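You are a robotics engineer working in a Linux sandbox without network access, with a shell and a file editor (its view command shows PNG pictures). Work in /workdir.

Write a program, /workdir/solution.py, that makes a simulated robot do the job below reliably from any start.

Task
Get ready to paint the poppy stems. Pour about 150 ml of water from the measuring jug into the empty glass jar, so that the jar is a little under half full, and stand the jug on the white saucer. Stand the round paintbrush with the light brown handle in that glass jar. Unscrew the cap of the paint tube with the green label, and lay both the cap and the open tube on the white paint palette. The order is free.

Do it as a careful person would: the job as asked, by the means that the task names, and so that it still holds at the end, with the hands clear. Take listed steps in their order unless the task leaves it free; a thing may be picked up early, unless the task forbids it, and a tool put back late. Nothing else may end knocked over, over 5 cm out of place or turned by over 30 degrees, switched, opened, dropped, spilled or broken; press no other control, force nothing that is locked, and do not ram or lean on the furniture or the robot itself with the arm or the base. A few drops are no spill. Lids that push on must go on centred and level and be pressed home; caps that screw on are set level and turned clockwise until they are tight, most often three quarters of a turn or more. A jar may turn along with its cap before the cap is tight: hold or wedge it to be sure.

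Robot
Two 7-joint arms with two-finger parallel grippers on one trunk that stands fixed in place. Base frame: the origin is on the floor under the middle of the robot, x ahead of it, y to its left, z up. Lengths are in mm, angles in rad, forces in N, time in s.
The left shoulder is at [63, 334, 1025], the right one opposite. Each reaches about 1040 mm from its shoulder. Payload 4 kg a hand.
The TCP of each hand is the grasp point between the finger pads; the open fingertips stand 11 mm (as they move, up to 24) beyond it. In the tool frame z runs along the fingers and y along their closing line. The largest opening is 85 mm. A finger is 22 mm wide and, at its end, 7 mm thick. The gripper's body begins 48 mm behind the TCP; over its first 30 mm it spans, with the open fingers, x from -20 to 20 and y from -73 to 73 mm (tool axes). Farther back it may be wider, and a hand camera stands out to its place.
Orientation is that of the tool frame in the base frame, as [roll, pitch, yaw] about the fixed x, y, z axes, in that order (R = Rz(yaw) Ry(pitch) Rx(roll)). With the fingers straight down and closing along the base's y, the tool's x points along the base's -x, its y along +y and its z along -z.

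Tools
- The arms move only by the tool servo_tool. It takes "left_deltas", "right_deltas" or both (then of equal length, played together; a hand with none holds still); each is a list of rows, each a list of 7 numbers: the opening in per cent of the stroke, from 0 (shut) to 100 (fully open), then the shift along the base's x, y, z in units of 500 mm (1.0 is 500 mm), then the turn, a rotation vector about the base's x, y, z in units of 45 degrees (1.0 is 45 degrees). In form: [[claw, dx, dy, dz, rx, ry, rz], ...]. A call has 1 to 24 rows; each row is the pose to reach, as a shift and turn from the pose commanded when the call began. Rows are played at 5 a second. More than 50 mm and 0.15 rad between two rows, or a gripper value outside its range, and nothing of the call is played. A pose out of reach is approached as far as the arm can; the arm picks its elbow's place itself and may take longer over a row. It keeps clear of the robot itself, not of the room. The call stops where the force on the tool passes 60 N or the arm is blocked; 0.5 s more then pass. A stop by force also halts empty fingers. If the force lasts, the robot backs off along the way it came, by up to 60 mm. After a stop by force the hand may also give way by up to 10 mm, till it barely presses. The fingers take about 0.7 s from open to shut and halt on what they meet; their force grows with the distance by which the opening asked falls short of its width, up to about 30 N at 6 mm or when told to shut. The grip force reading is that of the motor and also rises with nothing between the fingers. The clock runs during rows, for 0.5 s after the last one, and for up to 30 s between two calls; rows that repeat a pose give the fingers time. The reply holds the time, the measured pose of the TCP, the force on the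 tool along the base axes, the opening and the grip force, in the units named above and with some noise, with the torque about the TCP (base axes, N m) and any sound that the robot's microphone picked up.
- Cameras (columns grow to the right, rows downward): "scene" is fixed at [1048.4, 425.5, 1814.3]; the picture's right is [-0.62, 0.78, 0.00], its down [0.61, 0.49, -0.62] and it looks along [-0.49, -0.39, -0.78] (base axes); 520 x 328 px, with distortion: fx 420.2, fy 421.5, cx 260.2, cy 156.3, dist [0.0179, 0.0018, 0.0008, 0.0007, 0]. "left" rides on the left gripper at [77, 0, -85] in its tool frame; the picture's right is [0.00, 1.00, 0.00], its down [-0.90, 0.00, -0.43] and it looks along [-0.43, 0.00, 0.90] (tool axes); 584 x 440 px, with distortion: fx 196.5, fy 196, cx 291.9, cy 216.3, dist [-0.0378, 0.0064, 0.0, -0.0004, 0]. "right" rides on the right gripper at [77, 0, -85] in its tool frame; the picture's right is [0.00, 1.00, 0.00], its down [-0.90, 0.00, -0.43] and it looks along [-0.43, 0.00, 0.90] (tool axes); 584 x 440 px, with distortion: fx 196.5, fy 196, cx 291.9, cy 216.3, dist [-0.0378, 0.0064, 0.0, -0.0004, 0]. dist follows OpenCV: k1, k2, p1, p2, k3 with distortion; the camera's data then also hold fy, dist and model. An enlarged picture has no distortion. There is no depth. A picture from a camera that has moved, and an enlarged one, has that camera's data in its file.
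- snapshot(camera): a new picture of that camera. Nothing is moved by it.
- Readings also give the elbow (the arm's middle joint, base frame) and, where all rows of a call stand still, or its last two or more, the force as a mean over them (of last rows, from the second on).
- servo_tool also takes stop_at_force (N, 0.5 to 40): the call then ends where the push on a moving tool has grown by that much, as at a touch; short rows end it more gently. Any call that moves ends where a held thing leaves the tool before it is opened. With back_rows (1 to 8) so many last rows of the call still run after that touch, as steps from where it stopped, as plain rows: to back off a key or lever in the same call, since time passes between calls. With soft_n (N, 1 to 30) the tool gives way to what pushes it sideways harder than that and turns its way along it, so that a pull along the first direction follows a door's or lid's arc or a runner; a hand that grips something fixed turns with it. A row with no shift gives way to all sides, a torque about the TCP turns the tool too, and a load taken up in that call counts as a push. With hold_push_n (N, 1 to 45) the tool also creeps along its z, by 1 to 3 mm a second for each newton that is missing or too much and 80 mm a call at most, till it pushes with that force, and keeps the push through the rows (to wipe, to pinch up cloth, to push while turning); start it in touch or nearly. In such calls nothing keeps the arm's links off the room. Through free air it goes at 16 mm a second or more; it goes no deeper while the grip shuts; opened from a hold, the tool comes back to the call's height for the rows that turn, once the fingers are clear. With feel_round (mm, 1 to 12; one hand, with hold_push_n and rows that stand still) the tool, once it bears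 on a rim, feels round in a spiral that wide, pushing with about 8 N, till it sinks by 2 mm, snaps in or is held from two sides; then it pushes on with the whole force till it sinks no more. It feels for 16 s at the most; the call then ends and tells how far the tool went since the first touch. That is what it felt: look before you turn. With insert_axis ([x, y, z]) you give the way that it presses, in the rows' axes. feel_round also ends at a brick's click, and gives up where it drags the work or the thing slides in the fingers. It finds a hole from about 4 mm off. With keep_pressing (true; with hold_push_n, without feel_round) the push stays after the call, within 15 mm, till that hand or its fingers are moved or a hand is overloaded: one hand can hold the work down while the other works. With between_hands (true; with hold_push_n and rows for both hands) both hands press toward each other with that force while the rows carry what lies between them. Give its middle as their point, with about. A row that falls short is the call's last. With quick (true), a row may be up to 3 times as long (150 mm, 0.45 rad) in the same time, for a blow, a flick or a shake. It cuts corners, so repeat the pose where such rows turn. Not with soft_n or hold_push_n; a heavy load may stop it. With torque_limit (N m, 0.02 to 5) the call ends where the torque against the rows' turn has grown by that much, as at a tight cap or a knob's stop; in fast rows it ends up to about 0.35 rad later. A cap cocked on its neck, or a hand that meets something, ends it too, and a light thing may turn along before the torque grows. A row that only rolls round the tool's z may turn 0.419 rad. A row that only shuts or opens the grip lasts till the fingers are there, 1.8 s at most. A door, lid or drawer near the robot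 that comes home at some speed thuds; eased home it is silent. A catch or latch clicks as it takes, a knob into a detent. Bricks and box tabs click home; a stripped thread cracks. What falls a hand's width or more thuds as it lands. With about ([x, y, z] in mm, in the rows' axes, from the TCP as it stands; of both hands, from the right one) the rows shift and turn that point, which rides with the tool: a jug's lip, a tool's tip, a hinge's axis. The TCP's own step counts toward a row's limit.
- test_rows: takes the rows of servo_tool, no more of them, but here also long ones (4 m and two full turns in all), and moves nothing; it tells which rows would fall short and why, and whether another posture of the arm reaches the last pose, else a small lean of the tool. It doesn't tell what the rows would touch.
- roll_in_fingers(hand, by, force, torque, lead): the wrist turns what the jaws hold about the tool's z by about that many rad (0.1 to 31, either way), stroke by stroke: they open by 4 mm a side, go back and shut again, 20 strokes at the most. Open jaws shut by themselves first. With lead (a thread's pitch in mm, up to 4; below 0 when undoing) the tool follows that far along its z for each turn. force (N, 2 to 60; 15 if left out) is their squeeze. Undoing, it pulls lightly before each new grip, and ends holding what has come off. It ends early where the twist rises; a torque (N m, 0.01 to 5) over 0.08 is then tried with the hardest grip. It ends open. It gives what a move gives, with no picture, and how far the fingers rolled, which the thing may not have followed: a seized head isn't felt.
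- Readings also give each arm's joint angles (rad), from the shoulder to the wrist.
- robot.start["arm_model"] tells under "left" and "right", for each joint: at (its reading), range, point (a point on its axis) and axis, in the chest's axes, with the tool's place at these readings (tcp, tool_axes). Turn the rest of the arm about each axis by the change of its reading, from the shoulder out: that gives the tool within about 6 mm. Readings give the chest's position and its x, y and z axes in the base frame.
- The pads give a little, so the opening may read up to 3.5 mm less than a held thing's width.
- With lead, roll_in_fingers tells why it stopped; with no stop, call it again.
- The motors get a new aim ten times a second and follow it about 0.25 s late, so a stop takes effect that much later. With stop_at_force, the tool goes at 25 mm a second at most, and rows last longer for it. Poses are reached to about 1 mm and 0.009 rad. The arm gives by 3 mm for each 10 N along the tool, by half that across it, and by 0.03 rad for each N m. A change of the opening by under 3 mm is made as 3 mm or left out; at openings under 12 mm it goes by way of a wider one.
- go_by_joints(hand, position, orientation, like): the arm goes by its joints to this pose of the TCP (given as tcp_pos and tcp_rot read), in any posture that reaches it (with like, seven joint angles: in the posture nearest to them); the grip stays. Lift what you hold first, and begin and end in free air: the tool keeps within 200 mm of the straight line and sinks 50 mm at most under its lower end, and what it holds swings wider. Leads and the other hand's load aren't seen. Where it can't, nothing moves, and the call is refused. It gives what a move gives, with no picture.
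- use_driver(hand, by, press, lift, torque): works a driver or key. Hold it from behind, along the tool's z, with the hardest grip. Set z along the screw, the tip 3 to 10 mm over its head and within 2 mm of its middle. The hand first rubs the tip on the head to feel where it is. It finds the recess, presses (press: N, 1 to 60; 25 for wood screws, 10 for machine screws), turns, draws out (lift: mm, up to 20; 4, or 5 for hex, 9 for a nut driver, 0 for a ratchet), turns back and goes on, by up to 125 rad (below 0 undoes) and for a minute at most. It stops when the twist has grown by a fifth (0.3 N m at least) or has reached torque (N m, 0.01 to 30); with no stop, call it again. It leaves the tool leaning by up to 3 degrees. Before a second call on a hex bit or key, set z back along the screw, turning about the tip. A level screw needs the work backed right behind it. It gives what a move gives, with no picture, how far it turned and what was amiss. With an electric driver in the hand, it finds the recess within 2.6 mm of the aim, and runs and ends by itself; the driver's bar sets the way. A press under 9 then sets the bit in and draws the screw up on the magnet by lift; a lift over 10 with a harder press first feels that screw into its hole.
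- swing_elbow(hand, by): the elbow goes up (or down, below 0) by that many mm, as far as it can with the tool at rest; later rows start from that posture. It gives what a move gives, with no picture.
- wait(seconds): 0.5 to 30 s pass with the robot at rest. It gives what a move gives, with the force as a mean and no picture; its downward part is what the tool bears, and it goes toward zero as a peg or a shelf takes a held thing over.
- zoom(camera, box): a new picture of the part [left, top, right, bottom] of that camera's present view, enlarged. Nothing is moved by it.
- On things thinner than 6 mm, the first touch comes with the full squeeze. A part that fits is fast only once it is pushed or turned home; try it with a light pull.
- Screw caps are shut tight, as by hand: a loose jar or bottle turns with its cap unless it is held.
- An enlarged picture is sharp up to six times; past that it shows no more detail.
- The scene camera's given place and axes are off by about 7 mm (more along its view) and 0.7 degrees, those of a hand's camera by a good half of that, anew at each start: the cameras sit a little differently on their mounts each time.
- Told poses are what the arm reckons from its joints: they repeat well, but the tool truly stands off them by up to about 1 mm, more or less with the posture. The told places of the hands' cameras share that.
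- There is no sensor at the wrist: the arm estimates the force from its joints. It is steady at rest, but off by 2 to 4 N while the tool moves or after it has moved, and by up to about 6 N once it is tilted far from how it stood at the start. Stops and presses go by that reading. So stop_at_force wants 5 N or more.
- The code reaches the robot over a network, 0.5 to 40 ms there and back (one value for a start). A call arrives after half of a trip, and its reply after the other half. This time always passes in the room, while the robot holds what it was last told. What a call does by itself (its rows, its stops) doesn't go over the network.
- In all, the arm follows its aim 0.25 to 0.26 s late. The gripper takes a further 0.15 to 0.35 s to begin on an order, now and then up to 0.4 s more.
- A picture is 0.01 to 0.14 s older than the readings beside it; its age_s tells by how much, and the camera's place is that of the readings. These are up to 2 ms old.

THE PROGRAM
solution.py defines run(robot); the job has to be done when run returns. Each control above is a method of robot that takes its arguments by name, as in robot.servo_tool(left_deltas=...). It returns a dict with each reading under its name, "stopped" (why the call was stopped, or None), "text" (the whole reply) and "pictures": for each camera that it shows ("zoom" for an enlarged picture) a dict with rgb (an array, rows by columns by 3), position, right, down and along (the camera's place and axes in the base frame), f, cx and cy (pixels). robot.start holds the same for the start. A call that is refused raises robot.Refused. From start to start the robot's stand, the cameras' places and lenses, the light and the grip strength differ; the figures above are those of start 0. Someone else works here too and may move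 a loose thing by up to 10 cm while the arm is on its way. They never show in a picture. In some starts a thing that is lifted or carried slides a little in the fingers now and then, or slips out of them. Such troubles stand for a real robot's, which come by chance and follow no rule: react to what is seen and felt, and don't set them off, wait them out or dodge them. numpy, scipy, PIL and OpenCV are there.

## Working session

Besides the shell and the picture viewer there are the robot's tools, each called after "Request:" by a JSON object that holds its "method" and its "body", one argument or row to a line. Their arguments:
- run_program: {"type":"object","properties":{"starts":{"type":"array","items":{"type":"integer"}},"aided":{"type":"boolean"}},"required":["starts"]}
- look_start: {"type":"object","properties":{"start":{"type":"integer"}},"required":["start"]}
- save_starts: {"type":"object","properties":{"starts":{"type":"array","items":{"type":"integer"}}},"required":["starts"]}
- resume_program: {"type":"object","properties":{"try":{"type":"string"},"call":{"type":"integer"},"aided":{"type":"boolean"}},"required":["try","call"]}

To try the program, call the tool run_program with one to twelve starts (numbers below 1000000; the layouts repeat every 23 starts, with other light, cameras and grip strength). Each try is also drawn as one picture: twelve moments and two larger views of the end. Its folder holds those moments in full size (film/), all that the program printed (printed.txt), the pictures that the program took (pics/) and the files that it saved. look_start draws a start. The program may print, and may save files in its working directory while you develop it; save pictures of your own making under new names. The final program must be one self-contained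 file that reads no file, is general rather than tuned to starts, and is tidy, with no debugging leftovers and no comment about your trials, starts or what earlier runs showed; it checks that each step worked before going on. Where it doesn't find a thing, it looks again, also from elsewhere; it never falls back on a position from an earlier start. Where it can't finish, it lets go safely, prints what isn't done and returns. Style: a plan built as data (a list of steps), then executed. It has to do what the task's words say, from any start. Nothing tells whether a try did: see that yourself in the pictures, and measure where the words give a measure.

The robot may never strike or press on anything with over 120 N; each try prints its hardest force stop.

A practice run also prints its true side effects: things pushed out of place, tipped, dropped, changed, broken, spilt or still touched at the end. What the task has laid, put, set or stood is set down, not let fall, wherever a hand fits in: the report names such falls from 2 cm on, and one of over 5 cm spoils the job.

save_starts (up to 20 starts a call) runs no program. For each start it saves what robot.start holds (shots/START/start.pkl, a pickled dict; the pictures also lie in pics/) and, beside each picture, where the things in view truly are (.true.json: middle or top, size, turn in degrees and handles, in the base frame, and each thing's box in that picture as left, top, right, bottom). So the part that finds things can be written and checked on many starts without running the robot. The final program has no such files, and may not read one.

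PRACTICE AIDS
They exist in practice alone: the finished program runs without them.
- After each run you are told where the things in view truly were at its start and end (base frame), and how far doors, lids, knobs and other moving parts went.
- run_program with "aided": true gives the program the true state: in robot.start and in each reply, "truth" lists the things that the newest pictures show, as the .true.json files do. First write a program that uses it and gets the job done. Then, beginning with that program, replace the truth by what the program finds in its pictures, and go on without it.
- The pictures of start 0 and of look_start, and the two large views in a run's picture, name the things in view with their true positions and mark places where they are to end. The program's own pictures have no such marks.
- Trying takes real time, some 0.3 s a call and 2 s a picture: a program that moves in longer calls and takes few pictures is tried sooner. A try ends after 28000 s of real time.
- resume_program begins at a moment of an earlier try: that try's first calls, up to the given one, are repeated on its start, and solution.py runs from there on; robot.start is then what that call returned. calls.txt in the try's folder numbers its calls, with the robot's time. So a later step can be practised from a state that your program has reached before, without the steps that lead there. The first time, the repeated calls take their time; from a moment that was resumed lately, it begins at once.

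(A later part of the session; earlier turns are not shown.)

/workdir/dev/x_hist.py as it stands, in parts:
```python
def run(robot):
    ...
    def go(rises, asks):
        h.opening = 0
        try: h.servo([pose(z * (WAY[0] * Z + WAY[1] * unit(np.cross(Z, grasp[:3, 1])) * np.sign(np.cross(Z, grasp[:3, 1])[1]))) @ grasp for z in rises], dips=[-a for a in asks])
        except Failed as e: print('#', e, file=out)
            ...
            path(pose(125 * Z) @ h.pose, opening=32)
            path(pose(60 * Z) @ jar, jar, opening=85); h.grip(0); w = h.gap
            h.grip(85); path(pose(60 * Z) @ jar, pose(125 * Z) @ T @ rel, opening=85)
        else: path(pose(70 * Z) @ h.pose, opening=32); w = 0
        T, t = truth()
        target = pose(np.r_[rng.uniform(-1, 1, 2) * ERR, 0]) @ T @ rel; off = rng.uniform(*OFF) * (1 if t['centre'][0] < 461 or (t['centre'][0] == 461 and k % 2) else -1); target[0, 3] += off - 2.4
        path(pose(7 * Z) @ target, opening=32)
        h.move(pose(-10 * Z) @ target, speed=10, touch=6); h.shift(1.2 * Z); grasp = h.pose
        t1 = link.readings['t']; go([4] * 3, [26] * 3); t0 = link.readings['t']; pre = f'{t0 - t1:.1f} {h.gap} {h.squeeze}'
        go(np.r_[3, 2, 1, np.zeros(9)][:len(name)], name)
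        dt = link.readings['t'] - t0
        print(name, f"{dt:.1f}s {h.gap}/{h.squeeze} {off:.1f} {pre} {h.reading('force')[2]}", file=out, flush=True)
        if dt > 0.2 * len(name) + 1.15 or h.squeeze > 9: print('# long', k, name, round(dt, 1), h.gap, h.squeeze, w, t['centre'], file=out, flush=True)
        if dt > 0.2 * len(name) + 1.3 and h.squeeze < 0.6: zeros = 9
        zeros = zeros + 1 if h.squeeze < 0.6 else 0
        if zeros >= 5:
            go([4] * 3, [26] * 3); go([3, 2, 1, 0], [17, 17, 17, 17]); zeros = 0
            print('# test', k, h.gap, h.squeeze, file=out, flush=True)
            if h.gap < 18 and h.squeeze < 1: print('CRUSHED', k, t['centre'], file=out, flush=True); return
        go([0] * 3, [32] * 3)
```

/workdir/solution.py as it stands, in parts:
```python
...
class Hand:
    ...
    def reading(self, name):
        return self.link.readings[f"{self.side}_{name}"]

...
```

```bash
cd /workdir && cp dev/final_v2.py solution.py && cat src/f_studio.py src/h_tube.py src/j_plan.py
```

```text
# ---------------------------------------------------------------- finding and carrying

DESK_HEIGHT = 750     # only to aim the first pictures; the table's height is then measured
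HEADROOM = 215        # the height over the table at which a hand clears everything
# The survey of each hand: (ahead, sideways) of its shoulder, camera side, lean, lean toward.
SURVEYS = {
    "right": [(640, 0, 0, 0, 0), (560, 80, 90, 25, -90), (460, 60, 165, 0, 0),
              (560, 130, -90, 20, -20), (580, 270, 0, 0, 0)],
    "left": [(560, 0, 0, 0, 0), (500, -80, -90, 25, 90), (410, -60, 165, 0, 0), (500, -130, 90, 25, 0)],
}


@dataclass(eq=False)
class Thing:
    name: str
    shape: Shape                  # what it looks like now
    at: np.ndarray = None         # where it was last seen or let go


class Studio:
    """The two hands, the things of the task, and how much water is where."""

    def __init__(self, robot):
        self.link = Link(robot)
        self.left, self.right = Hand(self.link, "left"), Hand(self.link, "right")
        self.table = DESK_HEIGHT
        self.offset = np.zeros(3)     # of the surveys; it changes if one has to be made from elsewhere
        self.first_views = {}
        self.jug, self.jar = Thing("measuring jug", jug_shape(46)), Thing("glass jar", JAR)
        self.saucer, self.palette = Thing("saucer", SAUCER), Thing("palette", PALETTE)
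        self.tube, self.cap = Thing("paint tube", TUBE), Thing("cap", CAP)
        self.brush = Thing("paintbrush", BRUSH)
        self.in_jug, self.in_jar = None, 0.0

    def travel(self, hand, target, hanging=0):
        """Rise, swing over everything and come down to the target."""
        raised = lambda p: pose(max(0, self.table + HEADROOM + hanging - p[2, 3]) * Z) @ p
        shift, spin = difference(hand.pose, target)
        if np.linalg.norm(shift) < 1.5 and np.linalg.norm(spin) < 1:
            return
        if hand.pose[2, 3] < raised(hand.pose)[2, 3] - 5:
            hand.move(raised(hand.pose))
        hand.swing(raised(target))
        if target[2, 3] < hand.pose[2, 3] - 2:
            hand.move(target, speed=120)

    def rest(self, hand):
        """Take the hand out of the other's way; one that holds the jug is never swung."""
        outward = np.sign(hand.arm.shoulder[1])
        if hand.load is not self.jug:
            self.travel(hand, hand_down(hand.arm.shoulder + (380, 30 + 70 * outward, 75), 60 + 60 * outward))

    def survey(self, hand):
        """Views of this hand's half of the table from several sides, and the middle of that."""
        self.rest(self.left if hand is self.right else self.right)
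        views, aims = [], []
        for ahead, sideways, *attitude in SURVEYS[hand.side]:
            aims.append(np.r_[hand.arm.shoulder[:2] + (ahead, sideways), self.table] + self.offset)
            self.travel(hand, hand.facing(aims[-1], 425, *attitude))
            views.append(hand.look())
        return views, np.mean(aims, 0)

    def above(self, hand, point, distance=300):
        """Bring the camera over the point, leaning only as far as the arm's reach demands."""
        outward = azimuth(point - hand.arm.shoulder)
        for lean in (0, 15, 30, 45):
            target = hand.facing(point, distance, outward, lean, outward)
            if any(cost < 2 for cost, _ in hand.postures(target)):
                break
        self.travel(hand, target)

    def guesses(self, thing, hand):
        """Where to look for a thing: where it was, then round there, then all over the table."""
        def likely(views):
            found = locate(views, thing.shape, self.table)
            return [guess for score, guess in found[:2] if score > thing.shape.least / 2]

        if thing.at is not None:
            yield thing.at
            self.above(hand, place(thing.at), 420)
            yield from likely([hand.look(place(thing.at), 520)])
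        yield from likely(self.survey(hand)[0])

    def find(self, thing, hand):
        """Look at the thing from close above, note where it is and return that view."""
        for guess in self.guesses(thing, hand):
            self.above(hand, place(guess), thing.shape.distance)
            view = hand.picture(thing.shape, guess)
            found = seen(thing.shape, view, guess)
            if found is not None:
                thing.at = found
                return view
        raise Failed(f"the {thing.name} was not found")

    def still_there(self, thing, hand, looks=None, share=0.7, within=5):
        """Whether the hand, from where it is, sees the thing where it was."""
        found = seen(looks or thing.shape, hand.picture(thing.shape, thing.at), thing.at, share)
        return found is not None and apart(place(found), place(thing.at)) < within

    def feel_down(self, hand, thing, grasp, doubt=7):
        """Lower the open fingers round a flat thing, and ease off if they touch its support."""
        target = thing.at @ grasp
        if hand.move(pose(doubt * Z) @ target, speed=25, touch=7):
            raise Failed(f"a finger came down on something beside the {thing.name}")
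        if hand.move(pose(-(doubt + 3) * Z) @ target, speed=10, touch=6):
            hand.shift(1.2 * Z)
            thing.at = hand.pose @ inverse(grasp)
        else:
            hand.move(target)

    def reach_for(self, thing, hand, grasp, opening, standoff, looks=None):
        """Bring the open fingers over the thing, make sure that it is still there, and return the grasp."""
        hand.grip(opening)
        target = thing.at @ grasp
        self.travel(hand, pose(standoff * Z) @ target)
        if not self.still_there(thing, hand, looks):
            raise Failed(f"the {thing.name} is no longer where it was")
        hand.move(pose(35 * Z) @ target, speed=80)
        return target

    def lift(self, hand, thing, height):
        """Take the gripped thing up, and make sure that it came along."""
        hand.take(thing, inverse(hand.pose) @ thing.at)
        hand.shift(height * Z, speed=45)
        hand.check_load()

    def recover(self):
        """After a failed step: note what has left the fingers, and open those that are down and hold nothing."""
        for hand in (self.left, self.right):
            thing = hand.load
            if thing is not None and not hand.holds():
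                thing.at, hand.load = levelled(hand.held, self.table + thing.shape.lift / 2), None
            if hand.load is None and hand.pose[2, 3] < self.table + HEADROOM:
                hand.grip(max(hand.opening, hand.gap + 16 * (hand.squeeze > 0.9)))

    def set_down(self, hand, drop, support, opening):
        """Lower the load by about this drop, till it or the fingertips bear on the support; let go and rise."""
        hand.check_load()
        if not hand.shift(-(drop + 12) * Z, speed=12, touch=7):
            raise Failed(f"no support was felt under the {hand.load.name}")
        hand.shift(0.7 * Z)
        hand.release(opening, support)
        hand.shift(80 * Z, speed=80)


# ---------------------------------------------------------------- the steps: tube and cap

TUBE_LEAN, TUBE_WIDTH = 20, 20
TUBE_GRASP = hand_down((15, 0, TUBE_AXIS), 0, TUBE_LEAN, 0) @ pose(-19 * Z)
GENTLE = 3.9, 6.2     # the squeeze, in N, that holds the tube and presses no paint out
CAP_DEPTH = 18.5      # from the TCP to the middle of the held cap
CAP_SEAT = frame((TUBE_CAP, 0, 8.3), (-1, 0, -0.05), Z)     # the cap's middle, with z into the tube


def take_tube(studio):
    hand, tube = studio.right, studio.tube
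    if hand.has(tube):
        return
    put_back(studio, hand)
    studio.rest(studio.left)
    studio.find(tube, hand)
    studio.reach_for(tube, hand, TUBE_GRASP, 32, 70)
    studio.feel_down(hand, tube, TUBE_GRASP, doubt=7 + abs(tube.at[2, 3] - studio.table))
    hand.pinch(TUBE_WIDTH, *GENTLE)
    studio.lift(hand, tube, 40)


def unscrew_cap(studio):
    left, right = studio.left, studio.right
    at_cap = lambda back: right.held @ CAP_SEAT @ pose(-(CAP_DEPTH + back) * Z)
    studio.travel(right, hand_down((520, 0, studio.table + 190), 90, 32 + TUBE_LEAN, 90))
    right.check_load()
    left.grip(30)
    studio.travel(left, at_cap(130))
    left.move(at_cap(30))
    sightings = [(right.look(carry(right.held, (5, 0, 9)), 130), TUBE),
                 (left.look(place(right.held @ CAP_SEAT), 70), TUBE_END)]
    right.follow(sightings, (3.5, 1.2, 3.5, 1.5, 3.5, 1.5), slack=4.5)
    left.move(at_cap(20), speed=50)
    if left.move(at_cap(0), speed=20, touch=7):
        raise Failed("a finger met the tube on the way to the cap")
    for _ in range(3):
        studio.link.call("roll_in_fingers", hand="left", by=-14, force=12, lead=-1.5)
        if left.gap < 14:
            break
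    if not 9 < left.gap < 14:
        raise Failed(f"the fingers stand at {left.gap} mm, not on a cap that has come off")
    left.opening, studio.cap.at = 0, studio.tube.at
    left.take(studio.cap, frame((CAP_DEPTH + 5) * Z, -Z, X))
    with suppress(Failed):      # the readings tell afterwards which hand holds what
        left.shift(-75 * left.pose[:3, 2], speed=40)
        left.move(at_cap(140))
    if not right.holds():
        return_tube(studio)
        raise Failed("the tube went along with its cap")
    studio.tube.shape = OPEN_TUBE


def return_tube(studio):
    """Lay the closed tube, which the left hand has by its cap, back; it folds flat as its tail lands."""
    left, right = studio.left, studio.right
    right.load = None
    studio.rest(right)
    studio.travel(left, pose(55 * Z) @ studio.tube.at @ CAP_SEAT @ turn(-35 * Y) @ pose(-CAP_DEPTH * Z))
    studio.set_down(left, 55, studio.table, 30)


def mixing_spot(studio, across, area=0):
    """A point on one of the palette's two mixing areas; 0 is the one farther from the robot."""
    spots = [carry(studio.palette.at, (across, y, PALETTE_FLOOR)) for y in (58, -58)]
    return sorted(spots, key=lambda spot: -spot[0])[area]


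def find_cap(studio):
    """A cap that is not where it was let go may lie any way up; it is told by being new on the table."""
    hand, cap = studio.left, studio.cap
    if cap.at is not None:
        studio.above(hand, place(cap.at), CAP.distance)
        if studio.still_there(cap, hand, share=1, within=8):
            return
    point = newcomer(studio.first_views[hand], *studio.survey(hand))
    if point is None:
        raise Failed("the cap was not found")
    cap.at = pose(np.r_[point[:2], studio.table + 7])


def take_cap(studio):
    hand, cap = studio.left, studio.cap
    if hand.has(cap):
        return
    cap.at = None
    find_cap(studio)
    grasp = hand_down(FINGERTIPS * Z, azimuth(place(cap.at) - hand.arm.shoulder))
    hand.grip(32)
    studio.travel(hand, pose(35 * Z) @ cap.at @ grasp)
    studio.feel_down(hand, cap, grasp, doubt=12)
    hand.grip(0)
    if not 9 < hand.gap < 16:
        raise Failed(f"the fingers closed to {hand.gap} mm, not on the cap")
    studio.lift(hand, cap, 40)


def lay_on_palette(studio, hand, target, opening):
    studio.travel(hand, pose(110 * Z) @ target)
    if not studio.still_there(studio.palette, hand, share=0.5, within=15):
        raise Failed("the palette is no longer where it was")
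    hand.move(pose(16 * Z) @ target, speed=60)
    studio.set_down(hand, 16, studio.table + PALETTE_FLOOR, opening)


def lay_cap(studio):
    studio.find(studio.palette, studio.left)
    lay_on_palette(studio, studio.left, hand_down(mixing_spot(studio, -35) + (CAP_DEPTH + 5) * Z, 0), 26)


def check_on_palette(studio, thing):
    studio.find(studio.palette, studio.left)
    across, along, _ = carry(inverse(studio.palette.at), place(thing.at))
    if abs(across) > 100 or abs(along) > 140:
        raise Failed(f"the {thing.name} does not lie on the palette")


def check_cap(studio):
    find_cap(studio)
    check_on_palette(studio, studio.cap)


def lay_tube(studio):
    hand = studio.right
    if apart(place(hand.pose), place(studio.palette.at)) < 250:
        studio.rest(hand)
    studio.find(studio.palette, studio.left)
    studio.rest(studio.left)
    spot = mixing_spot(studio, 58)
    outward = azimuth(spot - hand.arm.shoulder)
    target = hand_down(spot + 10 * heading(outward) + 8.5 * Z, outward, 30, outward) @ pose(-19 * Z)
    lay_on_palette(studio, hand, target, 32)


def check_tube(studio):
    studio.rest(studio.right)
    studio.find(studio.tube, studio.left)
    check_on_palette(studio, studio.tube)


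# ---------------------------------------------------------------- the plan

ATTEMPTS = 6


@dataclass(frozen=True)
class Job:
    """Steps toward one goal. If one fails they begin again; what is still held isn't taken anew."""
    goal: str
    steps: tuple
    check: tuple = ()     # looks that show the goal to hold; they are repeated at the end
    needs: tuple = ()     # the goals that have to be reached first


LOOKED, OPENED = "the table is looked over", "the green tube is open"
PLAN = [
    Job(LOOKED, (look_round,)),
    Job("the saucer is found", (find_saucer,), needs=(LOOKED,)),
    Job("150 ml of water are in the jar", (take_jug, bring_jug_to_jar, pour), needs=(LOOKED,)),
    Job("the jug stands on the saucer", (take_jug, stand_jug), (check_jug,), (LOOKED, "the saucer is found")),
    Job(OPENED, (take_tube, unscrew_cap), needs=(LOOKED,)),
    Job("the cap is on the palette", (take_cap, lay_cap), (check_cap,), (OPENED,)),
    Job("the open tube is on the palette", (take_tube, lay_tube), (check_tube,), (OPENED,)),
    Job("the brush stands in the jar", (take_brush, stand_brush), (check_brush,), (LOOKED,)),
]
CLOSING = Job("the hands are clear", (clear_hands,))


def attempt(steps, studio):
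    """Run the steps, and tell whether all of them worked; a fit that has no solution raises a ValueError."""
    try:
        for step in steps:
            step(studio)
        return True
    except (Failed, ValueError) as trouble:
        print(f"{step.__name__}: {trouble}")
    try:
        studio.recover()
    except Failed as trouble:
        print(f"recover: {trouble}")
    return False


def carry_out(job, studio):
    return any(attempt(job.steps + job.check, studio) for _ in range(ATTEMPTS))


def run(robot):
    studio, missed = Studio(robot), []
    for job in PLAN:
        if set(job.needs) & set(missed) or not carry_out(job, studio):
            missed.append(job.goal)
    for job in PLAN[:-1]:
        if job.goal not in missed and not attempt(job.check, studio) and not carry_out(job, studio):
            missed.append(job.goal)
    if not carry_out(CLOSING, studio):
        missed.append(CLOSING.goal)
    print("Not done: " + "; ".join(missed) if missed else "All done.")
```

```bash
cd /workdir && cat src/g_water.py src/i_brush.py; cat dev/mk.sh dev/scen.py dev/x_scen.py
```

```text
# ---------------------------------------------------------------- the steps: looking round

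def look_round(studio):
    views = studio.first_views
    if views:
        studio.offset = 20 * heading(azimuth(studio.offset) + 135)
    for hand in (studio.left, studio.right):
        views[hand], middle = studio.survey(hand)
        hand.mount_error, table = calibrate(views[hand], middle)
    studio.table = table
    for thing in (studio.jug, studio.jar, studio.saucer, studio.tube, studio.brush, studio.palette):
        hand = studio.left if thing is studio.palette else studio.right
        for score, guess in locate(views[hand], thing.shape, table)[:1]:
            if score > thing.shape.least / 2:
                thing.at = guess


def find_saucer(studio):
    studio.find(studio.saucer, studio.right)


# ---------------------------------------------------------------- the steps: water

WANTED = 150
FILL_DOUBT = 40       # by how much the jug's fill may be misjudged
POUR_TOWARD, WATCH_TOWARD = 100, (-35, -55)
CARRY_HEIGHT = 36
# One finger goes inside the jug's wall, the other outside its handle.
JUG_GRASP, JUG_GAP = hand_down((-77.5, 0, 112), -90), 49


def take_jug(studio):
    hand, jug = studio.right, studio.jug
    if hand.has(jug):
        return
    put_back(studio, hand)
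    studio.rest(studio.left)
    studio.find(studio.jar, hand)
    view = studio.find(jug, hand)
    jug.at = JUG_TOP.best(view, jug.at @ turn(np.arange(0, 360, 1.5)[:, None] * Z), 2)
    if studio.in_jug is None:
        studio.in_jug = jug_volume(jug_level(view, jug.at))
    level = level_in_jug(studio.in_jug)
    jug.shape = jug_shape(level)
    jug.at = fit([(view, jug.shape)], jug.at, jug.shape.spread(1.5))
    grasp = studio.reach_for(jug, hand, JUG_GRASP, 66, 110, jug_from_handle(level))
    if hand.move(grasp, speed=25, touch=10):
        raise Failed("a finger met the jug's rim")
    hand.grip(0)
    if abs(hand.gap - JUG_GAP) > 3:
        raise Failed(f"the fingers closed to {hand.gap} mm, not on the jug's wall and handle")
    studio.lift(hand, jug, CARRY_HEIGHT)
    follow_jug(hand)


def follow_jug(hand):
    """See how the jug hangs in the fingers; if it hangs low and could be set down, it has to be taken anew."""
    view = hand.look(carry(hand.held, JUG_HEIGHT * Z), 400)
    hand.follow([(view, jug_from(hand.seen_from(hand.held)))], (1.5, 1, 4, 1.5, 1.5, 1), slides=(0, 10, 20, 30))
    if inverse(hand.hold)[2, 3] > JUG_GRASP[2, 3] + 14 and hand.held[2, 2] > 0.95:
        hand.secure = False
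        raise Failed("the jug has slid down in the fingers")


def carry_jug(studio, goal):
    """Move the upright jug to the goal pose; it goes over the jar only if it can't pass it."""
    hand = studio.right
    start = hand.held
    shift, spin = difference(start, goal)
    shares = np.linspace(0, 1, int(max(np.linalg.norm(shift) / 14, np.linalg.norm(spin) / 4)) + 3)
    way = [pose(place(start) + s * shift) @ turn(s * spin) @ pose(axes=start[:3, :3])
           for s in shares ** 2 * (3 - 2 * shares)]
    room = min(apart(carry(jug, point), place(studio.jar.at)) - radius
               for jug in way for point, radius in ((0 * X, 54), (-90 * X, 15)))
    rise = (JAR_HEIGHT + 15 - CARRY_HEIGHT) * Z * (room < JAR_RADIUS + 5)
    if rise.any():
        hand.shift(rise, speed=60)
    hand.servo([pose(rise) @ jug @ inverse(hand.hold) for jug in way])
    hand.move(goal @ inverse(hand.hold), speed=60)
    hand.check_load()


def pouring(studio, tilt):
    """The jug's pose at this tilt: its lip comes over the jar's mouth and sinks as it tilts."""
    ahead = np.interp(tilt, [0, 30, 48], [-52, -30, -8])
    over = np.interp(tilt, [0, 30, 48, 60], [JUG_HEIGHT + CARRY_HEIGHT - JAR_HEIGHT, 47, 26, 18])
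    return (pose(place(studio.jar.at)) @ turn(POUR_TOWARD * Z) @ pose((ahead, 0, JAR_HEIGHT + over))
            @ turn(tilt * Y) @ pose((-JUG_SPOUT, 0, -JUG_HEIGHT)))


def tilt_jug(studio, end, speed):
    hand = studio.right
    start = np.degrees(np.arccos(min(1, hand.held[2, 2])))
    tilts = np.linspace(start, end, int(abs(end - start) / speed / ROW_TIME) + 2)[1:]
    hand.servo([pouring(studio, tilt) @ inverse(hand.hold) for tilt in tilts])


def watch_jar(studio, height=50, distance=260, toward=WATCH_TOWARD[0]):
    """Put the left camera where it sees the jar from the side; tell whether the jar is still there."""
    hand = studio.left
    studio.travel(hand, hand.facing(place(studio.jar.at) + height * Z, distance, toward, 52, toward))
    return sees_jar(studio, hand)


def sees_jar(studio, hand):
    return studio.still_there(studio.jar, hand, jar_from(hand.seen_from(studio.jar.at)), within=9)


def bring_jug_to_jar(studio):
    if not watch_jar(studio):
        studio.find(studio.jar, studio.left)
    carry_jug(studio, pouring(studio, 0))
    if not watch_jar(studio):
        raise Failed("the jar is not seen in front of the jug")
    follow_jug(studio.right)


def read_jar(studio):
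    """Note how much water the jar holds; only a little may pass unseen."""
    for toward in WATCH_TOWARD:
        if not watch_jar(studio, toward=toward):
            raise Failed("the jar is no longer under the jug's lip")
        level = jar_level(studio.left.picture(JAR, studio.jar.at), studio.jar.at)
        if level is not None:
            studio.in_jar = jar_volume(level)
        if level is not None or studio.in_jar < 50:
            return
    raise Failed("no water is seen in the jar")


def pour(studio):
    """Pour in small portions, and read the level in the jar after each."""
    total = studio.in_jug + studio.in_jar
    kept = studio.in_jug + FILL_DOUBT     # what the jug should hold after a portion
    try:
        tilt_jug(studio, tilt_to_retain(kept + 110), 10)
        for _ in range(10):
            read_jar(studio)
            if studio.in_jar > WANTED - 7:
                return
            follow_jug(studio.right)
            kept -= min(0.8 * (WANTED - studio.in_jar) + 2, 50)
            tilt = tilt_to_retain(kept)
            tilt_jug(studio, tilt, 3)
            studio.link.call("wait", seconds=2.5)
            tilt_jug(studio, tilt - 4, 4)
            studio.link.call("wait", seconds=1.5)
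            studio.in_jar = max(studio.in_jar, total - kept - FILL_DOUBT)
        raise Failed(f"the jar holds only {studio.in_jar:.0f} ml")
    finally:
        studio.in_jug = total - studio.in_jar
        studio.jug.shape = jug_shape(level_in_jug(studio.in_jug))
        tilt_jug(studio, 0, 10)


def stand_jug(studio):
    hand, saucer = studio.right, studio.saucer
    studio.rest(studio.left)
    follow_jug(hand)
    for toward in (-45, -25, -5):
        over = pose(place(saucer.at) + CARRY_HEIGHT * Z) @ turn(toward * Z)
        if hand.postures(over @ inverse(hand.hold)):
            break
    carry_jug(studio, over)
    if not studio.still_there(saucer, hand, saucer_from(hand.seen_from(saucer.at)), share=1, within=8):
        put_back(studio, hand)
        studio.find(saucer, hand)
        raise Failed("the saucer was not under the jug")
    studio.set_down(hand, CARRY_HEIGHT - SAUCER_FLOOR, studio.table + SAUCER_FLOOR, 66)


def check_jug(studio):
    studio.find(studio.jug, studio.right)
    if apart(place(studio.jug.at), place(studio.saucer.at)) > 15:
        raise Failed("the jug does not stand in the middle of the saucer")


# ---------------------------------------------------------------- the steps: brush

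BRUSH_GRASP = hand_down((-58, 0, FINGERTIPS), 180)
BRUSH_LEAN, BRUSH_TOWARD = 27, 60


def take_brush(studio):
    hand, brush = studio.right, studio.brush
    if hand.has(brush):
        return
    put_back(studio, hand)
    studio.rest(studio.left)
    studio.find(brush, hand)
    studio.reach_for(brush, hand, BRUSH_GRASP, 24, 70)
    studio.feel_down(hand, brush, BRUSH_GRASP)
    hand.grip(0)
    if not 2 < hand.gap < 8:
        raise Failed(f"the fingers closed to {hand.gap} mm, not on the brush's handle")
    studio.lift(hand, brush, 40)


def leaning(studio, toward, lean, tip):
    """The brush's pose over or in the jar; the tip is given by how far back and how high it is."""
    return (pose(place(studio.jar.at)) @ turn(np.multiply.outer(toward + 180, Z)) @ pose((tip[0], 0, tip[1]))
            @ turn((90 - lean) * Y) @ pose((-BRUSH_HALF, 0, -BRUSH_AXIS)))


def stand_brush(studio):
    hand, eye = studio.right, studio.left
    holding = lambda *tip: leaning(studio, BRUSH_TOWARD, BRUSH_LEAN, tip) @ inverse(hand.hold)
    studio.rest(eye)
    studio.find(studio.jar, hand)
    studio.travel(hand, holding(0, JAR_HEIGHT + 25), hanging=60)
    watch_jar(studio, 150, 330)
    hand.follow([(eye.look(place(hand.held), 260), brush_from(eye.seen_from(hand.held)))],
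                (3.5, 0, 3.5, 0, 3.5, 0), slides=(0, 10))
    hand.move(holding(0, JAR_HEIGHT + 10), speed=50)
    if not sees_jar(studio, eye):
        raise Failed("the jar is not seen under the brush")
    hand.move(holding(8, 75), speed=50)
    hand.move(holding(22, 20), speed=50)
    hand.move(holding(28, 5), speed=15, touch=6)
    hand.release(26, studio.table)
    hand.shift(-70 * hand.pose[:3, 2], speed=70)


def check_brush(studio):
    hand = studio.right
    studio.rest(studio.left)
    studio.find(studio.jar, hand)
    view = hand.look(place(studio.jar.at) + JAR_HEIGHT * Z, 200)
    tried = leaning(studio, np.arange(0, 360, 2), 32, (31, 5))
    found = fit([(view, BRUSH)], BRUSH.best(view, tried, 2.5), (2, 3, 2, 0, 2, 3))
    if BRUSH.score(view, found) < 0.3:
        raise Failed("the brush is not seen in the jar")


# ---------------------------------------------------------------- the steps: letting go

def put_back(studio, hand):
    """Set what the hand still holds down where it was taken from; a jug that hangs loose, where it is."""
    thing = hand.load
    if thing is None:
        return
    if thing is not studio.jug:
        studio.travel(hand, pose(CARRY_HEIGHT * Z) @ thing.at @ inverse(hand.hold))
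    elif hand.secure:
        carry_jug(studio, pose(CARRY_HEIGHT * Z) @ thing.at)
    studio.set_down(hand, CARRY_HEIGHT + 10, thing.at[2, 3], hand.gap + 16)


def clear_hands(studio):
    for hand in (studio.right, studio.left):
        put_back(studio, hand)
        studio.rest(hand)
cd /workdir; cat src/*.py > solution.py; [ "$1" = final ] || cat dev/tail.py >> solution.py; python3 -m py_compile solution.py; wc -l solution.py
# usage: scen.py start:scenario,scenario ...   (appends fault injection to solution.py)
import sys,pickle,subprocess
subprocess.run(['bash','/workdir/dev/mk.sh'])
M={}
for a in sys.argv[1:]:
    s,sc=a.split(':'); st=pickle.load(open(f'/workdir/shots/{s}/start.pkl','rb')); M[tuple(st['right_tcp_pos'])]=sc.split(',')
open('/workdir/solution.py','a').write('\nSCEN=%r\n'%M+open('/workdir/dev/x_scen.py').read())
S = []
def due(n):
    if n in S: S.remove(n); log('INJECT', n); return True
rng = np.random.default_rng(1)
def fake(t, d=None): t.at = pose(np.array(d, float) if d is not None else rng.uniform(50, 95) * heading(rng.uniform(0, 360))) @ t.at
def drop(h):
    o = h.opening; h.grip(h.gap + 25); h.link.call('wait', seconds=1); h.grip(o)
_rf = Studio.reach_for
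def rf(self, thing, hand, *a, **k):
    if due('mv_' + thing.name.split()[-1]): fake(thing)
    return _rf(self, thing, hand, *a, **k)
Studio.reach_for = rf
_lp = lay_on_palette
def lay_on_palette(st, hand, target, o):
    if due('mv_pal_' + hand.side):
        d = np.array([30., -60, 0]); fake(st.palette, d); target = pose(d) @ target
    return _lp(st, hand, target, o)
def pre(f):
    def g(st):
        n = f.__name__
        if n == 'bring_jug_to_jar':
            if due('mv_jar1'): fake(st.jar)
            if due('drop_jug1'): drop(st.right)
        if n == 'pour' and due('mv_jar2'): fake(st.jar, (25, -10, 0))
        if n == 'stand_jug':
            if due('mv_saucer'): fake(st.saucer, (-50, 55, 0))
            if due('drop_jug2'): drop(st.right)
            if due('loose_jug'): st.right.secure = False; raise Failed('fake slide')
        if n == 'unscrew_cap' and due('drop_tube1'):
            st.travel(st.right, hand_down((540, -60, st.table + 190), 90, 45, 90)); drop(st.right)
        if n == 'lay_tube' and due('drop_tube2'): drop(st.right)
        if n == 'lay_cap' and due('drop_cap'): drop(st.left)
        if n == 'stand_brush':
            if due('drop_brush'): st.right.shift(100 * Z); drop(st.right)
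            if due('mv_jar3'): fake(st.jar)
        return f(st)
    g.__name__ = f.__name__
    return g
PLAN = [Job(j.goal, tuple(map(pre, j.steps)), j.check, j.needs) for j in PLAN]
_jl2 = jar_level
def jar_level(view, jar):
    r = _jl2(view, jar)
    if 'blind_all' in S or 'blind_first' in S and azimuth(place(view.camera) - place(jar)) > 135: return None
    return r
def chk(f):
    def g(st):
        f(st)
        if f.__name__ == 'check_jug' and due('retake'): raise Failed('fake: off the middle')
    g.__name__ = f.__name__
    return g
PLAN = [Job(j.goal, j.steps, tuple(map(chk, j.check)), j.needs) for j in PLAN]
_pinch = Hand.pinch
def pinch(self, w, lo, hi):
    if due('weak'):
        try: return _pinch(self, w + 0.3, 1.3, 2.4)
        except Failed: pass
    return _pinch(self, w, lo, hi)
Hand.pinch = pinch
_c3 = Link.call
def c3(self, name, **k):
    if name == 'roll_in_fingers' and due('along'):
        st = DEV['st']; st.left.grip(0); o = st.right.opening; st.right.grip(34); 
        return self.readings
    return _c3(self, name, **k)
Link.call = c3
_run = run
def run(robot):
    global PLAN
    S[:] = SCEN[tuple(robot.start['right_tcp_pos'])]
    if 'nojug' in S: PLAN = PLAN[:1] + PLAN[4:]
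    if 'tubeonly' in S: PLAN = PLAN[:1] + PLAN[4:7] + [Job('x', ())]
    if 'jugonly' in S: PLAN = PLAN[:4] + [Job('x', ())]
    _run(robot)
```

```bash
cd /workdir && cat src/a_geometry.py src/b_view.py src/c_shapes.py
```

```text
"""Get ready to paint: fill the jar, stand the jug and the brush, open the green tube.

Lengths are in mm, angles in degrees (joint angles in rad), volumes in ml.
A pose is a 4 x 4 matrix; unless said otherwise it is given in the base frame.
"""
from contextlib import suppress
from dataclasses import dataclass

import cv2
import numpy as np
from scipy.optimize import brentq, least_squares
from scipy.spatial.transform import Rotation


class Failed(Exception):
    """A step did not work; the text says what was seen or felt."""


# ---------------------------------------------------------------- geometry

X, Y, Z = np.eye(3)


def unit(v):
    return np.asarray(v, float) / np.linalg.norm(v)


def heading(angle):
    a = np.radians(angle)
    return np.stack([np.cos(a), np.sin(a), 0 * a], -1)


def azimuth(v):
    return np.degrees(np.arctan2(v[1], v[0]))


def pose(position=(0, 0, 0), axes=np.eye(3)):
    position, axes = np.asarray(position, float), np.asarray(axes, float)
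    out = np.zeros(np.broadcast_shapes(position.shape[:-1], axes.shape[:-2]) + (4, 4))
    out[..., :3, :3], out[..., :3, 3], out[..., 3, 3] = axes, position, 1
    return out


def turn(vector):
    return pose(axes=Rotation.from_rotvec(vector, degrees=True).as_matrix())


def nudge(change):
    """The pose for a shift (three numbers) and a turn (three more)."""
    return pose(change[..., :3]) @ turn(change[..., 3:6])


def frame(position, z, x):
    """The pose with this z axis whose x axis points as nearly as it can along x."""
    z = unit(z)
    x = unit(x - z * np.dot(x, z))
    return pose(position, np.column_stack([x, np.cross(z, x), z]))


def place(p):
    return p[..., :3, 3]


def yaw(p):
    return azimuth(p[:3, 0])


def levelled(p, height):
    """The pose brought to this height, with its z axis upright."""
    return pose(np.r_[place(p)[:2], height]) @ turn(yaw(p) * Z)


def carry(p, points):
    return np.asarray(points, float) @ np.swapaxes(p[..., :3, :3], -1, -2) + (
        place(p)[..., None, :] if p.ndim > 2 else place(p))


def difference(a, b):
    """The shift and the rotation vector, in base axes, that lead from pose a to pose b."""
    spin = Rotation.from_matrix(b[:3, :3] @ a[:3, :3].T).as_rotvec(degrees=True)
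    return place(b) - place(a), spin


def apart(a, b):
    """The horizontal distance between two points."""
    return float(np.hypot(*(np.asarray(a) - b)[:2]))


def hand_down(position, camera_side, lean=0, toward=0):
    """A tool pose with the fingers down, or leaning so that they point toward an azimuth."""
    down = frame((0, 0, 0), -Z, heading(camera_side))
    return pose(position) @ turn(lean * heading(toward - 90)) @ down


inverse = np.linalg.inv


# ---------------------------------------------------------------- pictures

# The channels of View.image (lighter, redder, yellower) are logarithms of the colours,
# so their differences don't depend on light or colour cast.
CHANNELS = np.array([[1 / 3, 1 / 3, 1 / 3], [1, -1, 0], [0.5, 0.5, -1]], np.float32)


class View:
    """A picture without distortion, and the pose of the hand whose camera took it."""

    def __init__(self, picture, tool, mount_error):
        colours = np.log(picture["rgb"].astype(np.float32) + 12) @ CHANNELS.T
        self.image = cv2.GaussianBlur(colours, (0, 0), 1.0)
        self.focal, self.centre = picture["f"], np.array([picture["cx"], picture["cy"]])
        axes = np.column_stack([picture[k] for k in ("right", "down", "along")])
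        self.tool, self.mount = tool, inverse(tool) @ pose(picture["position"], axes)
        self.correct(mount_error)

    def correct(self, mount_error):
        self.camera = self.tool @ self.mount @ nudge(mount_error)

    def project(self, points):
        local = (points - place(self.camera)) @ self.camera[:3, :3]
        return self.centre + self.focal * local[..., :2] / np.maximum(local[..., 2:], 1)

    def rays(self, pixels):
        local = np.c_[(pixels - self.centre) / self.focal, np.ones(len(pixels))]
        return local @ self.camera[:3, :3].T / np.linalg.norm(local, axis=1, keepdims=True)

    def sample(self, points):
        """The colours at a 2-D array of points; NaN where a point is out of the picture."""
        pixels = self.project(points).clip(-9, 9999).astype(np.float32)
        return cv2.remap(self.image, pixels, None, cv2.INTER_LINEAR, borderValue=(np.nan,) * 3)


def grid(centre, half, step):
    """A level square of points; x grows along its rows and y down its columns."""
    steps = np.arange(-half, half, step)
    return centre + steps[None, :, None] * X + steps[:, None, None] * Y


# ---------------------------------------------------------------- what the things look like

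# The colour step (lighter, redder, yellower) from the outside of an edge to its inside.
ANY = (0, 0, 0)
DARK = (-1.0, 0, 0)
WHITE = (0.15, 0, 0)
GREY = (0, 0.05, -0.08)
WATER = (-0.15, -0.08, -0.06)
GREEN = (-0.6, -0.42, 0.42)
BROWN = (-0.33, 0.25, 0.35)


def agreement(across, along, expected):
    """How well the colour steps across and along edges agree with the expected ones: -1 to 1."""
    weights = np.array([1, 2, 2], np.float32)
    across, along, expected = (np.asarray(c, np.float32) * weights for c in (across, along, expected))
    dot = lambda a, b: np.einsum("...k,...k", a, b)
    size, clutter, wanted = (np.sqrt(dot(c, c)) for c in (across, along, expected))
    right = dot(across, expected) / np.maximum(wanted, 1e-6)
    wrong = np.sqrt(abs(size ** 2 - right ** 2))
    coloured = (right - 0.5 * wrong) / (size + 0.25 * wanted + 1e-6)
    plain = (size - clutter) / (size + clutter + 0.04)
    return np.nan_to_num(np.where(wanted > 0, coloured, plain))


def edge(start, end, count, expected=ANY, depth=9):
    """Samples of an edge that has its inside on the left, seen from above, and is so deep."""
    along = unit(np.subtract(end, start))
    return [(p, unit(np.cross(along, Z)), along, expected, depth) for p in np.linspace(start, end, count)]


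def ridge(start, end, count):
    """Samples of a thin bright line."""
    return edge(start, end, count, WHITE, 0) + edge(end, start, count, WHITE, 0)


def circle(radius, z, count, expected=ANY, depth=9, outward=1):
    return [(radius * h + z * Z, h * outward, np.cross(Z, h), expected, depth)
            for h in heading(np.linspace(0, 360, count, endpoint=False))]


def arc(radius, z, middle, half, count, expected=ANY):
    return [(radius * h + z * Z, h, np.cross(Z, h), expected, 9)
            for h in heading(middle + np.linspace(-half, half, count))]


def moved(samples, by):
    axes = by[:3, :3]
    return [(carry(by, point), axes @ outward, axes @ along, *rest) for point, outward, along, *rest in samples]


def mirrored(samples):
    return samples + moved(samples, np.diag([1, -1, 1, 1]))


class Shape:
    """A thing's edges, in a frame that has z up from its support and x along its length."""

    def __init__(self, samples, marks=(), step=2, turn_step=360, least=0.4, lift=0, distance=310):
        self.points, self.outward, self.along, self.expected, self.depth = map(np.array, zip(*samples, *marks))
        self.marks = slice(-len(marks), None)   # the edges that tell it from things like it
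        self.step, self.turn_step = step, turn_step
        self.least = least                      # the score from which it counts as seen
        self.lift = lift                        # how high above the table it may lie
        self.distance = distance                # from how high above the table it is seen best

    def agreements(self, view, poses, reach=0.0):
        distance = np.linalg.norm(carry(poses[0], self.points[0]) - place(view.camera))
        reach = max(reach, 1.8 * distance / view.focal)
        inside = self.points - self.outward * np.minimum(self.depth, reach)[:, None]
        outside = self.points + self.outward * reach
        sideways = self.along * reach
        a, b, c, d = (view.sample(carry(poses, points))
                      for points in (inside, outside, self.points + sideways, self.points - sideways))
        return agreement(a - b, c - d, self.expected)

    def score(self, view, at):
        """How surely the view shows the shape at this pose; what is out of view counts as 0."""
        agreements = self.agreements(view, at[None])[0]
        return float(min(agreements.mean(), agreements[self.marks].mean()))

    def best(self, view, poses, reach):
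        return poses[self.agreements(view, poses, reach).mean(1).argmax()]

    def spread(self, shift, lift=0):
        """Room for a fit of the shape lying level: this far sideways, and a turn to match."""
        return shift, shift, lift, 0, 0, self.turn_step % 360 * shift / 4


JAR_HEIGHT, JAR_RADIUS = 105, 38
JUG_HEIGHT, JUG_RADIUS, JUG_SPOUT = 145, 59.7, 71
SAUCER_FLOOR, PALETTE_FLOOR = 9, 10
TUBE_AXIS, TUBE_CAP = 8, 37.5
BRUSH_AXIS, BRUSH_HALF = 3.5, 82


def jug_inside(height):
    return 47.6 + 0.0615 * height


def jug_rim(angles, expected=ANY):
    radius = lambda a: JUG_RADIUS + np.interp(min(a, 360 - a), [0, 6, 12, 20, 30, 42], [11.3, 10.5, 8.3, 5, 2, 0])
    at = lambda a: radius(a) * heading(a) + JUG_HEIGHT * Z
    return [edge(at(a), at(a + 0.5), 1, expected)[0] for a in angles]


def jug_handle(expected=ANY):
    return mirrored(edge((-63, 10.4, 140), (-90, 10.4, 138), 10, expected)
                    + edge((-94.5, 7, 134), (-94.5, 2, 134), 3, expected))


JUG_RIM = mirrored(jug_rim(np.r_[4:41:4.5, 52:161:12]))


def jug_shape(level):
    return Shape(JUG_RIM + jug_handle() + circle(jug_inside(level), level, 24, WATER),
                 step=2.5, turn_step=10, least=0.25, distance=380)


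def jug_from_handle(level):
    """The jug as the hand over its handle sees it: only the far side of the water shows."""
    return Shape(JUG_RIM + arc(jug_inside(level), level, 42, 82, 34, WATER), least=0.35)


def jug_from(camera):
    """As much of the jug's outline as the camera at this point, on the hand that holds it, sees."""
    radius = lambda z: jug_inside(z) + 2
    middle, half = azimuth(camera), np.degrees(np.arccos(radius(camera[2]) / apart(camera, Z)))
    walls = [(radius(z) * h + z * Z, h, unit(0.0615 * h + Z), ANY, 9)
             for h in heading([middle - half, middle + half]) for z in np.linspace(10, 125, 4)]
    handle = edge((-65, 8.3, 138), (-80, 8.3, 138), 8) + edge((-80, -11, 133), (-65, -11, 133), 8)
    return Shape(arc(radius(0), 1, middle, half, 16) + walls + handle + jug_rim(np.r_[16:43:3, 96:109:6, 162:260:4]))


def saucer_from(camera):
    """The part of the saucer that the jug over it doesn't hide from this point."""
    return Shape(arc(74.5, 20, azimuth(camera), 70, 30, WHITE))


def jar_from(camera):
    """The two sides of the jar's rim, which are dark lines when seen at a slant from this point."""
    sides = sum((arc(33.5, JAR_HEIGHT - 1.5, azimuth(camera) + side, 47, 14) for side in (-78, 78)), [])
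    return Shape([(point, half * unit(np.cross(along, point - camera)), along, DARK, 0)
                  for point, _, along, *_ in sides for half in (-4.5, 4.5)], least=0.6)


def brush_from(side):
    """The round brush as it is seen from this side."""
    outline = (edge((36, 3.3, 0), (-27, 3.1, 0), 10, BROWN, 3) + edge((-32, 2.9, 0), (-64, 2.1, 0), 4, ANY, 2)
               + edge((78.4, 0.9, 0), (69.4, 3.1, 0), 4, DARK, 1.5) + edge((64.6, 1.5, 2.5), (64.6, 0.4, 2.5), 2, DARK))
    marks = (edge((-69, 2, 0), (-80, 1.6, 0), 3, BROWN, 1.7) + edge((-28.3, 1, 2.8), (-28.3, 0.3, 2.8), 2, BROWN)
             + edge((-66.1, 0.2, 2), (-66.1, 0.6, 2), 2, BROWN))
    roll = pose(BRUSH_AXIS * Z) @ turn((azimuth(side[1:]) - 90) * X)
    return Shape(moved(mirrored(outline), roll), moved(mirrored(marks), roll), turn_step=3, lift=18)


JUG_TOP = Shape(sum((jug_rim(np.r_[2:360:4], colour) + jug_handle(colour) for colour in (ANY, GREY)), []))
JAR = Shape(circle(35, JAR_HEIGHT, 24, DARK, 1.5) + circle(32, JAR_HEIGHT, 24, DARK, 1.5, -1), distance=360)
SAUCER = Shape(circle(74.5, 20, 60, WHITE) + circle(30.5, 9, 16), step=2.5)
TUBE_BODY = edge((27, 8.6, 8), (-36, 12.2, 5), 8) + edge((-38, 9, 5), (-38, 3, 5), 2)
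TUBE_BAND = mirrored(edge((-16, 1, 10), (-16, 9, 8), 4, GREEN, 1.5) + edge((-19, 9, 8), (-19, 1, 10), 4, GREEN, 1.5))
TUBE = Shape(mirrored(TUBE_BODY + edge((41, 6.2, 9), (34, 6.2, 9), 3) + edge((43, 1.5, 10), (43, 4, 10), 2)),
             TUBE_BAND, turn_step=10, lift=18)
OPEN_TUBE = Shape(mirrored(TUBE_BODY + edge((37.5, 3.4, 9), (33, 3.4, 9), 2, depth=3)),
                  TUBE_BAND, turn_step=10, lift=18)
BRUSH = brush_from(Z)
TUBE_END = Shape(moved(circle(6.1, 43, 32), frame(9 * Z, X, Y)))
CAP = Shape(circle(6.1, 10, 32), step=1, least=0.55, lift=12, distance=250)
PALETTE = Shape(
    mirrored(edge((105, 162, 21), (-100, 162, 21), 8) + edge((-116, 145, 21), (-116, 10, 21), 6)
             + ridge((109, 10, 21), (109, 150, 21), 4) + ridge((100, 119, 21), (-68, 119, 21), 5)
             + ridge((-73, 112, 21), (-73, 12, 21), 4) + ridge((100, 0, 21), (-100, 0, 21), 4)
             + sum((ridge((-105, y, 21), (-82, y, 21), 2) for y in (34, 68, 102)), [])),
    step=3, turn_step=2, least=0.25, distance=410)


def search(view, shape, table, keep=4):
    """Rough poses at which the view may show the shape standing on the table."""
    ray = view.rays(np.array(view.image.shape[1::-1])[None] / 2)[0]
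    height = view.camera[2, 3] - table
    centre = place(view.camera) + ray * height / max(-ray[2], 0.5)
    margin = int(np.linalg.norm(shape.points[:, :2], axis=1).max() / shape.step) + 2
    half = min(420, 0.65 * height * view.image.shape[1] / view.focal)
    points = grid(np.r_[centre[:2], table + shape.lift / 2], half + margin * shape.step, shape.step)
    layers, responses = {}, {}

    def response(z, expected, depth, direction):
        key = z, expected, depth, direction
        if z not in layers:
            layers[z] = view.sample(points + z * Z)
        if key not in responses:
            shifts = heading(direction + np.array([0, 180, 90, 270])) * [[0.8 if depth else 0], [1], [1], [1]]
            a, b, c, d = (cv2.warpAffine(layers[z], np.c_[np.eye(2), shift[:2]], points.shape[:2])
                          for shift in shifts)
            responses[key] = agreement(a - b, c - d, expected)
        return responses[key]

    size = len(points) - 2 * margin
    best, best_angle = np.full((size, size), -np.inf, np.float32), np.zeros((size, size))
    for angle in range(0, 360, shape.turn_step):
        total = np.zeros_like(best)
        for point, outward, expected, depth in zip(carry(turn(angle * Z), shape.points),
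                                                   shape.outward, shape.expected, shape.depth):
            x, y = margin + np.round(point[:2] / shape.step).astype(int)
            direction = round((azimuth(outward) + angle) / 30) % 12 * 30
            total += response(round(point[2] / 7) * 7, tuple(expected), depth > 0, direction)[y:y + size, x:x + size]
        best_angle[total > best] = angle
        best = np.maximum(best, total)
    found = []
    for _ in range(keep):
        y, x = np.unravel_index(best.argmax(), best.shape)
        found.append(pose(points[y + margin, x + margin]) @ turn(best_angle[y, x] * Z))
        cv2.circle(best, (int(x), int(y)), int(20 / shape.step), -1e9, -1)
    return found


def maximise(objective, spread, rounds=16, tries=300):
    """Cross-entropy search about zero; the objective is told how coarsely to look, in mm."""
    random = np.random.default_rng(0)
    mean, cover = np.zeros(len(spread)), np.diag(np.square(spread, dtype=float))
    for k in range(rounds):
        changes = random.multivariate_normal(mean, cover, tries, method="eigh")
        elite = changes[np.argsort(-objective(changes, 3 * 0.75 ** k))[:tries // 10]]
        mean, cover = elite.mean(0), 0.4 * cover + 0.6 * np.cov(elite.T)
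    return mean


def fit(sightings, guess, spread, about=None, **effort):
    """The pose near the guess at which each (view, shape) agrees best; the spread is in the frame "about"."""
    about = guess if about is None else about
    changed = lambda changes: about @ nudge(changes) @ (inverse(about) @ guess)

    def objective(changes, reach):
        poses = changed(changes)
        return sum(shape.agreements(view, poses, reach).mean(1) for view, shape in sightings)
    return changed(maximise(objective, spread, **effort))


def seen(shape, view, guess, share=1.0):
    """The pose near the guess at which the view shows the shape, or None."""
    found = fit([(view, shape)], guess, shape.spread(4, shape.lift / 4))
    return found if shape.score(view, found) >= shape.least * share else None


def locate(views, shape, table):
    """Candidates for where the shape stands, the likeliest first."""
    scored = []
    for view in views:
        for guess in search(view, shape, table):
            guess = fit([(view, shape)], guess, shape.spread(3), rounds=7, tries=100)
            if shape.score(view, guess) > shape.least / 2:
                guess = fit([(other, shape) for other in views], guess, shape.spread(3, shape.lift / 3), tries=120)
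                scores = sorted(shape.score(other, guess) for other in views)
                scored.append((np.mean(scores[-3:]), guess))
    return sorted(scored, key=lambda pair: -pair[0])


def newcomer(before, after, middle):
    """Where a small thing has turned up between two sets of views from the same places, or None."""
    points = np.vstack([grid(middle + z * Z, 350, 2) for z in (6, 14, 22)])
    then, now = (np.array([view.sample(points) for view in views]) for views in (before, after))
    change = np.median(np.nan_to_num(np.linalg.norm(now - then, axis=3) * np.exp(now[..., 0])), 0)
    spots = cv2.GaussianBlur(change, (0, 0), 2) - cv2.GaussianBlur(change, (0, 0), 5)
    return points[np.unravel_index(spots.argmax(), spots.shape)] if spots.max() > 10 else None


# ---------------------------------------------------------------- water

JAR_INSIDE, JAR_FLOOR = 35, 3


def jar_volume(level):
    return max(0.0, np.pi * JAR_INSIDE ** 2 * (level - JAR_FLOOR) / 1000)


def jug_volume(level):
    heights = np.linspace(2.5, level, 50)
    return float(np.mean(np.pi * jug_inside(heights) ** 2) * (level - 2.5) / 1000)


def retained(tilt):
    """How much water the jug holds at this tilt."""
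    heights = np.linspace(2.5, JUG_HEIGHT, 200)
    radii = jug_inside(heights)
    shore = np.clip((63 - (JUG_HEIGHT - heights) / np.tan(np.radians(tilt))) / radii, -1, 1)
    areas = radii ** 2 * (np.arccos(shore) - shore * np.sqrt(1 - shore ** 2))
    return float(areas.mean() * (JUG_HEIGHT - 2.5) / 1000)


def tilt_to_retain(volume):
    return brentq(lambda tilt: retained(tilt) - np.clip(volume, 10, 1000), 10, 89)


def level_in_jug(volume):
    return brentq(lambda level: jug_volume(level) - max(volume, 0), 0, JUG_HEIGHT)


def jug_level(view, jug):
    """The water's level in the jug, seen from above; the jug widens toward its rim."""
    disc = Shape(circle(50, 0, 72, WATER))
    tried = jug @ pose([(x, y, z) for z in np.arange(-5, 120, 1.5) for x in (-2, 0, 2) for y in (-2, 0, 2)])
    found = fit([(view, disc)], disc.best(view, tried, 0.8), disc.spread(0.5, 1.5))
    if disc.score(view, found) < disc.least:
        raise Failed("no water is seen in the jug")
    camera, seeming = view.camera[2, 3] - jug[2, 3], found[2, 3] - jug[2, 3]
    return brentq(lambda h: jug_inside(h) / (camera - h) - 50 / (camera - seeming), -50, 160)


def jar_level(view, jar):
    """The water's level in the jar, seen at a slant, or None.

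    It is measured from the rim in the same view, and at the near shore, which alone is not bent by the glass.
    """
    camera = carry(inverse(jar), place(view.camera))
    rim, shore = jar_from(camera), Shape(arc(JAR_INSIDE, 0, azimuth(camera), 48, 33, WATER))
    for spread in (rim.spread(4), rim.spread(3, 3)):
        jar = fit([(view, rim)], jar, spread, rounds=20)
    levels = np.arange(JAR_FLOOR, 90, 0.5)
    scores = shore.agreements(view, jar @ pose(levels[:, None] * Z), 1.2).mean(1)
    scores = np.convolve(scores, np.ones(5) / 5, "same")
    return levels[scores.argmax()] if scores.max() > 0.2 else None
```

```bash
cd /workdir && python3 - <<'E'
s=open('dev/x_hist.py').read()
s=s.replace("go([4] * 3, [26] * 3); t0","go([PRE] * 3, [26] * 3); t0").replace("go(np.r_[3, 2, 1, np.zeros(9)][:len(name)], name)","go(RISES, name)")
s=s.replace("go([4] * 3, [26] * 3); go([3, 2, 1, 0], [17, 17, 17, 17])","go([PRE] * 3, [26] * 3); go(RISES, [17, 17, 17, 17])")
s=s.replace("{h.reading('force')[2]}\"","{h.reading('force')[2]} {t['centre'][1]}\"")
open('dev/x_hist2.py','w').write(s)
E
(cat src/*.py; echo "SEED=4; WIDE=0; WAY=(0,1); PRE=0; RISES=(1,0,-1,0); OFF=(2,4); ERR=np.array([0,1.0]); ROUNDS=130; PROTO=[[18.5,18.5,20,20]]"; cat dev/x_hist2.py) > solution.py; python3 -m py_compile solution.py; cat dev/gh.py
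```

```text
import sys,glob,re,collections
import numpy as np
d=sys.argv[1] if len(sys.argv)>1 else sorted(glob.glob('/workdir/runs/*'))[-1]
P=collections.OrderedDict()
for l in open(d+'/log.txt'):
    if l[0]!='[': print(l.strip()); continue
    n,r=l.rsplit(']',1); P.setdefault(n+']',[]).append([float(x) for x in re.findall(r'[\d.]+',r)])
for n,R in P.items():
    R=np.array(R); t0=np.median(R[:,0]) if 0 else R[:,0].min(); print(n,len(R))
    for lo,hi in ((0,.25),(.25,.65),(.65,9)):
        S=R[(R[:,0]-t0>=lo)&(R[:,0]-t0<hi)]
        if len(S): print('   dur',S[:,0].min(),S[:,0].max(),'n',len(S),'gap',dict(sorted(collections.Counter(S[:,1].tolist()).items())),'F',dict(zip([0,1,2,3,4,5,6,7,8,10,13,16,19,23],np.histogram(S[:,2],[0,1,2,3,4,5,6,7,8,10,13,16,19,23,99])[0].tolist())) if len(S)>8 else S.tolist())
```

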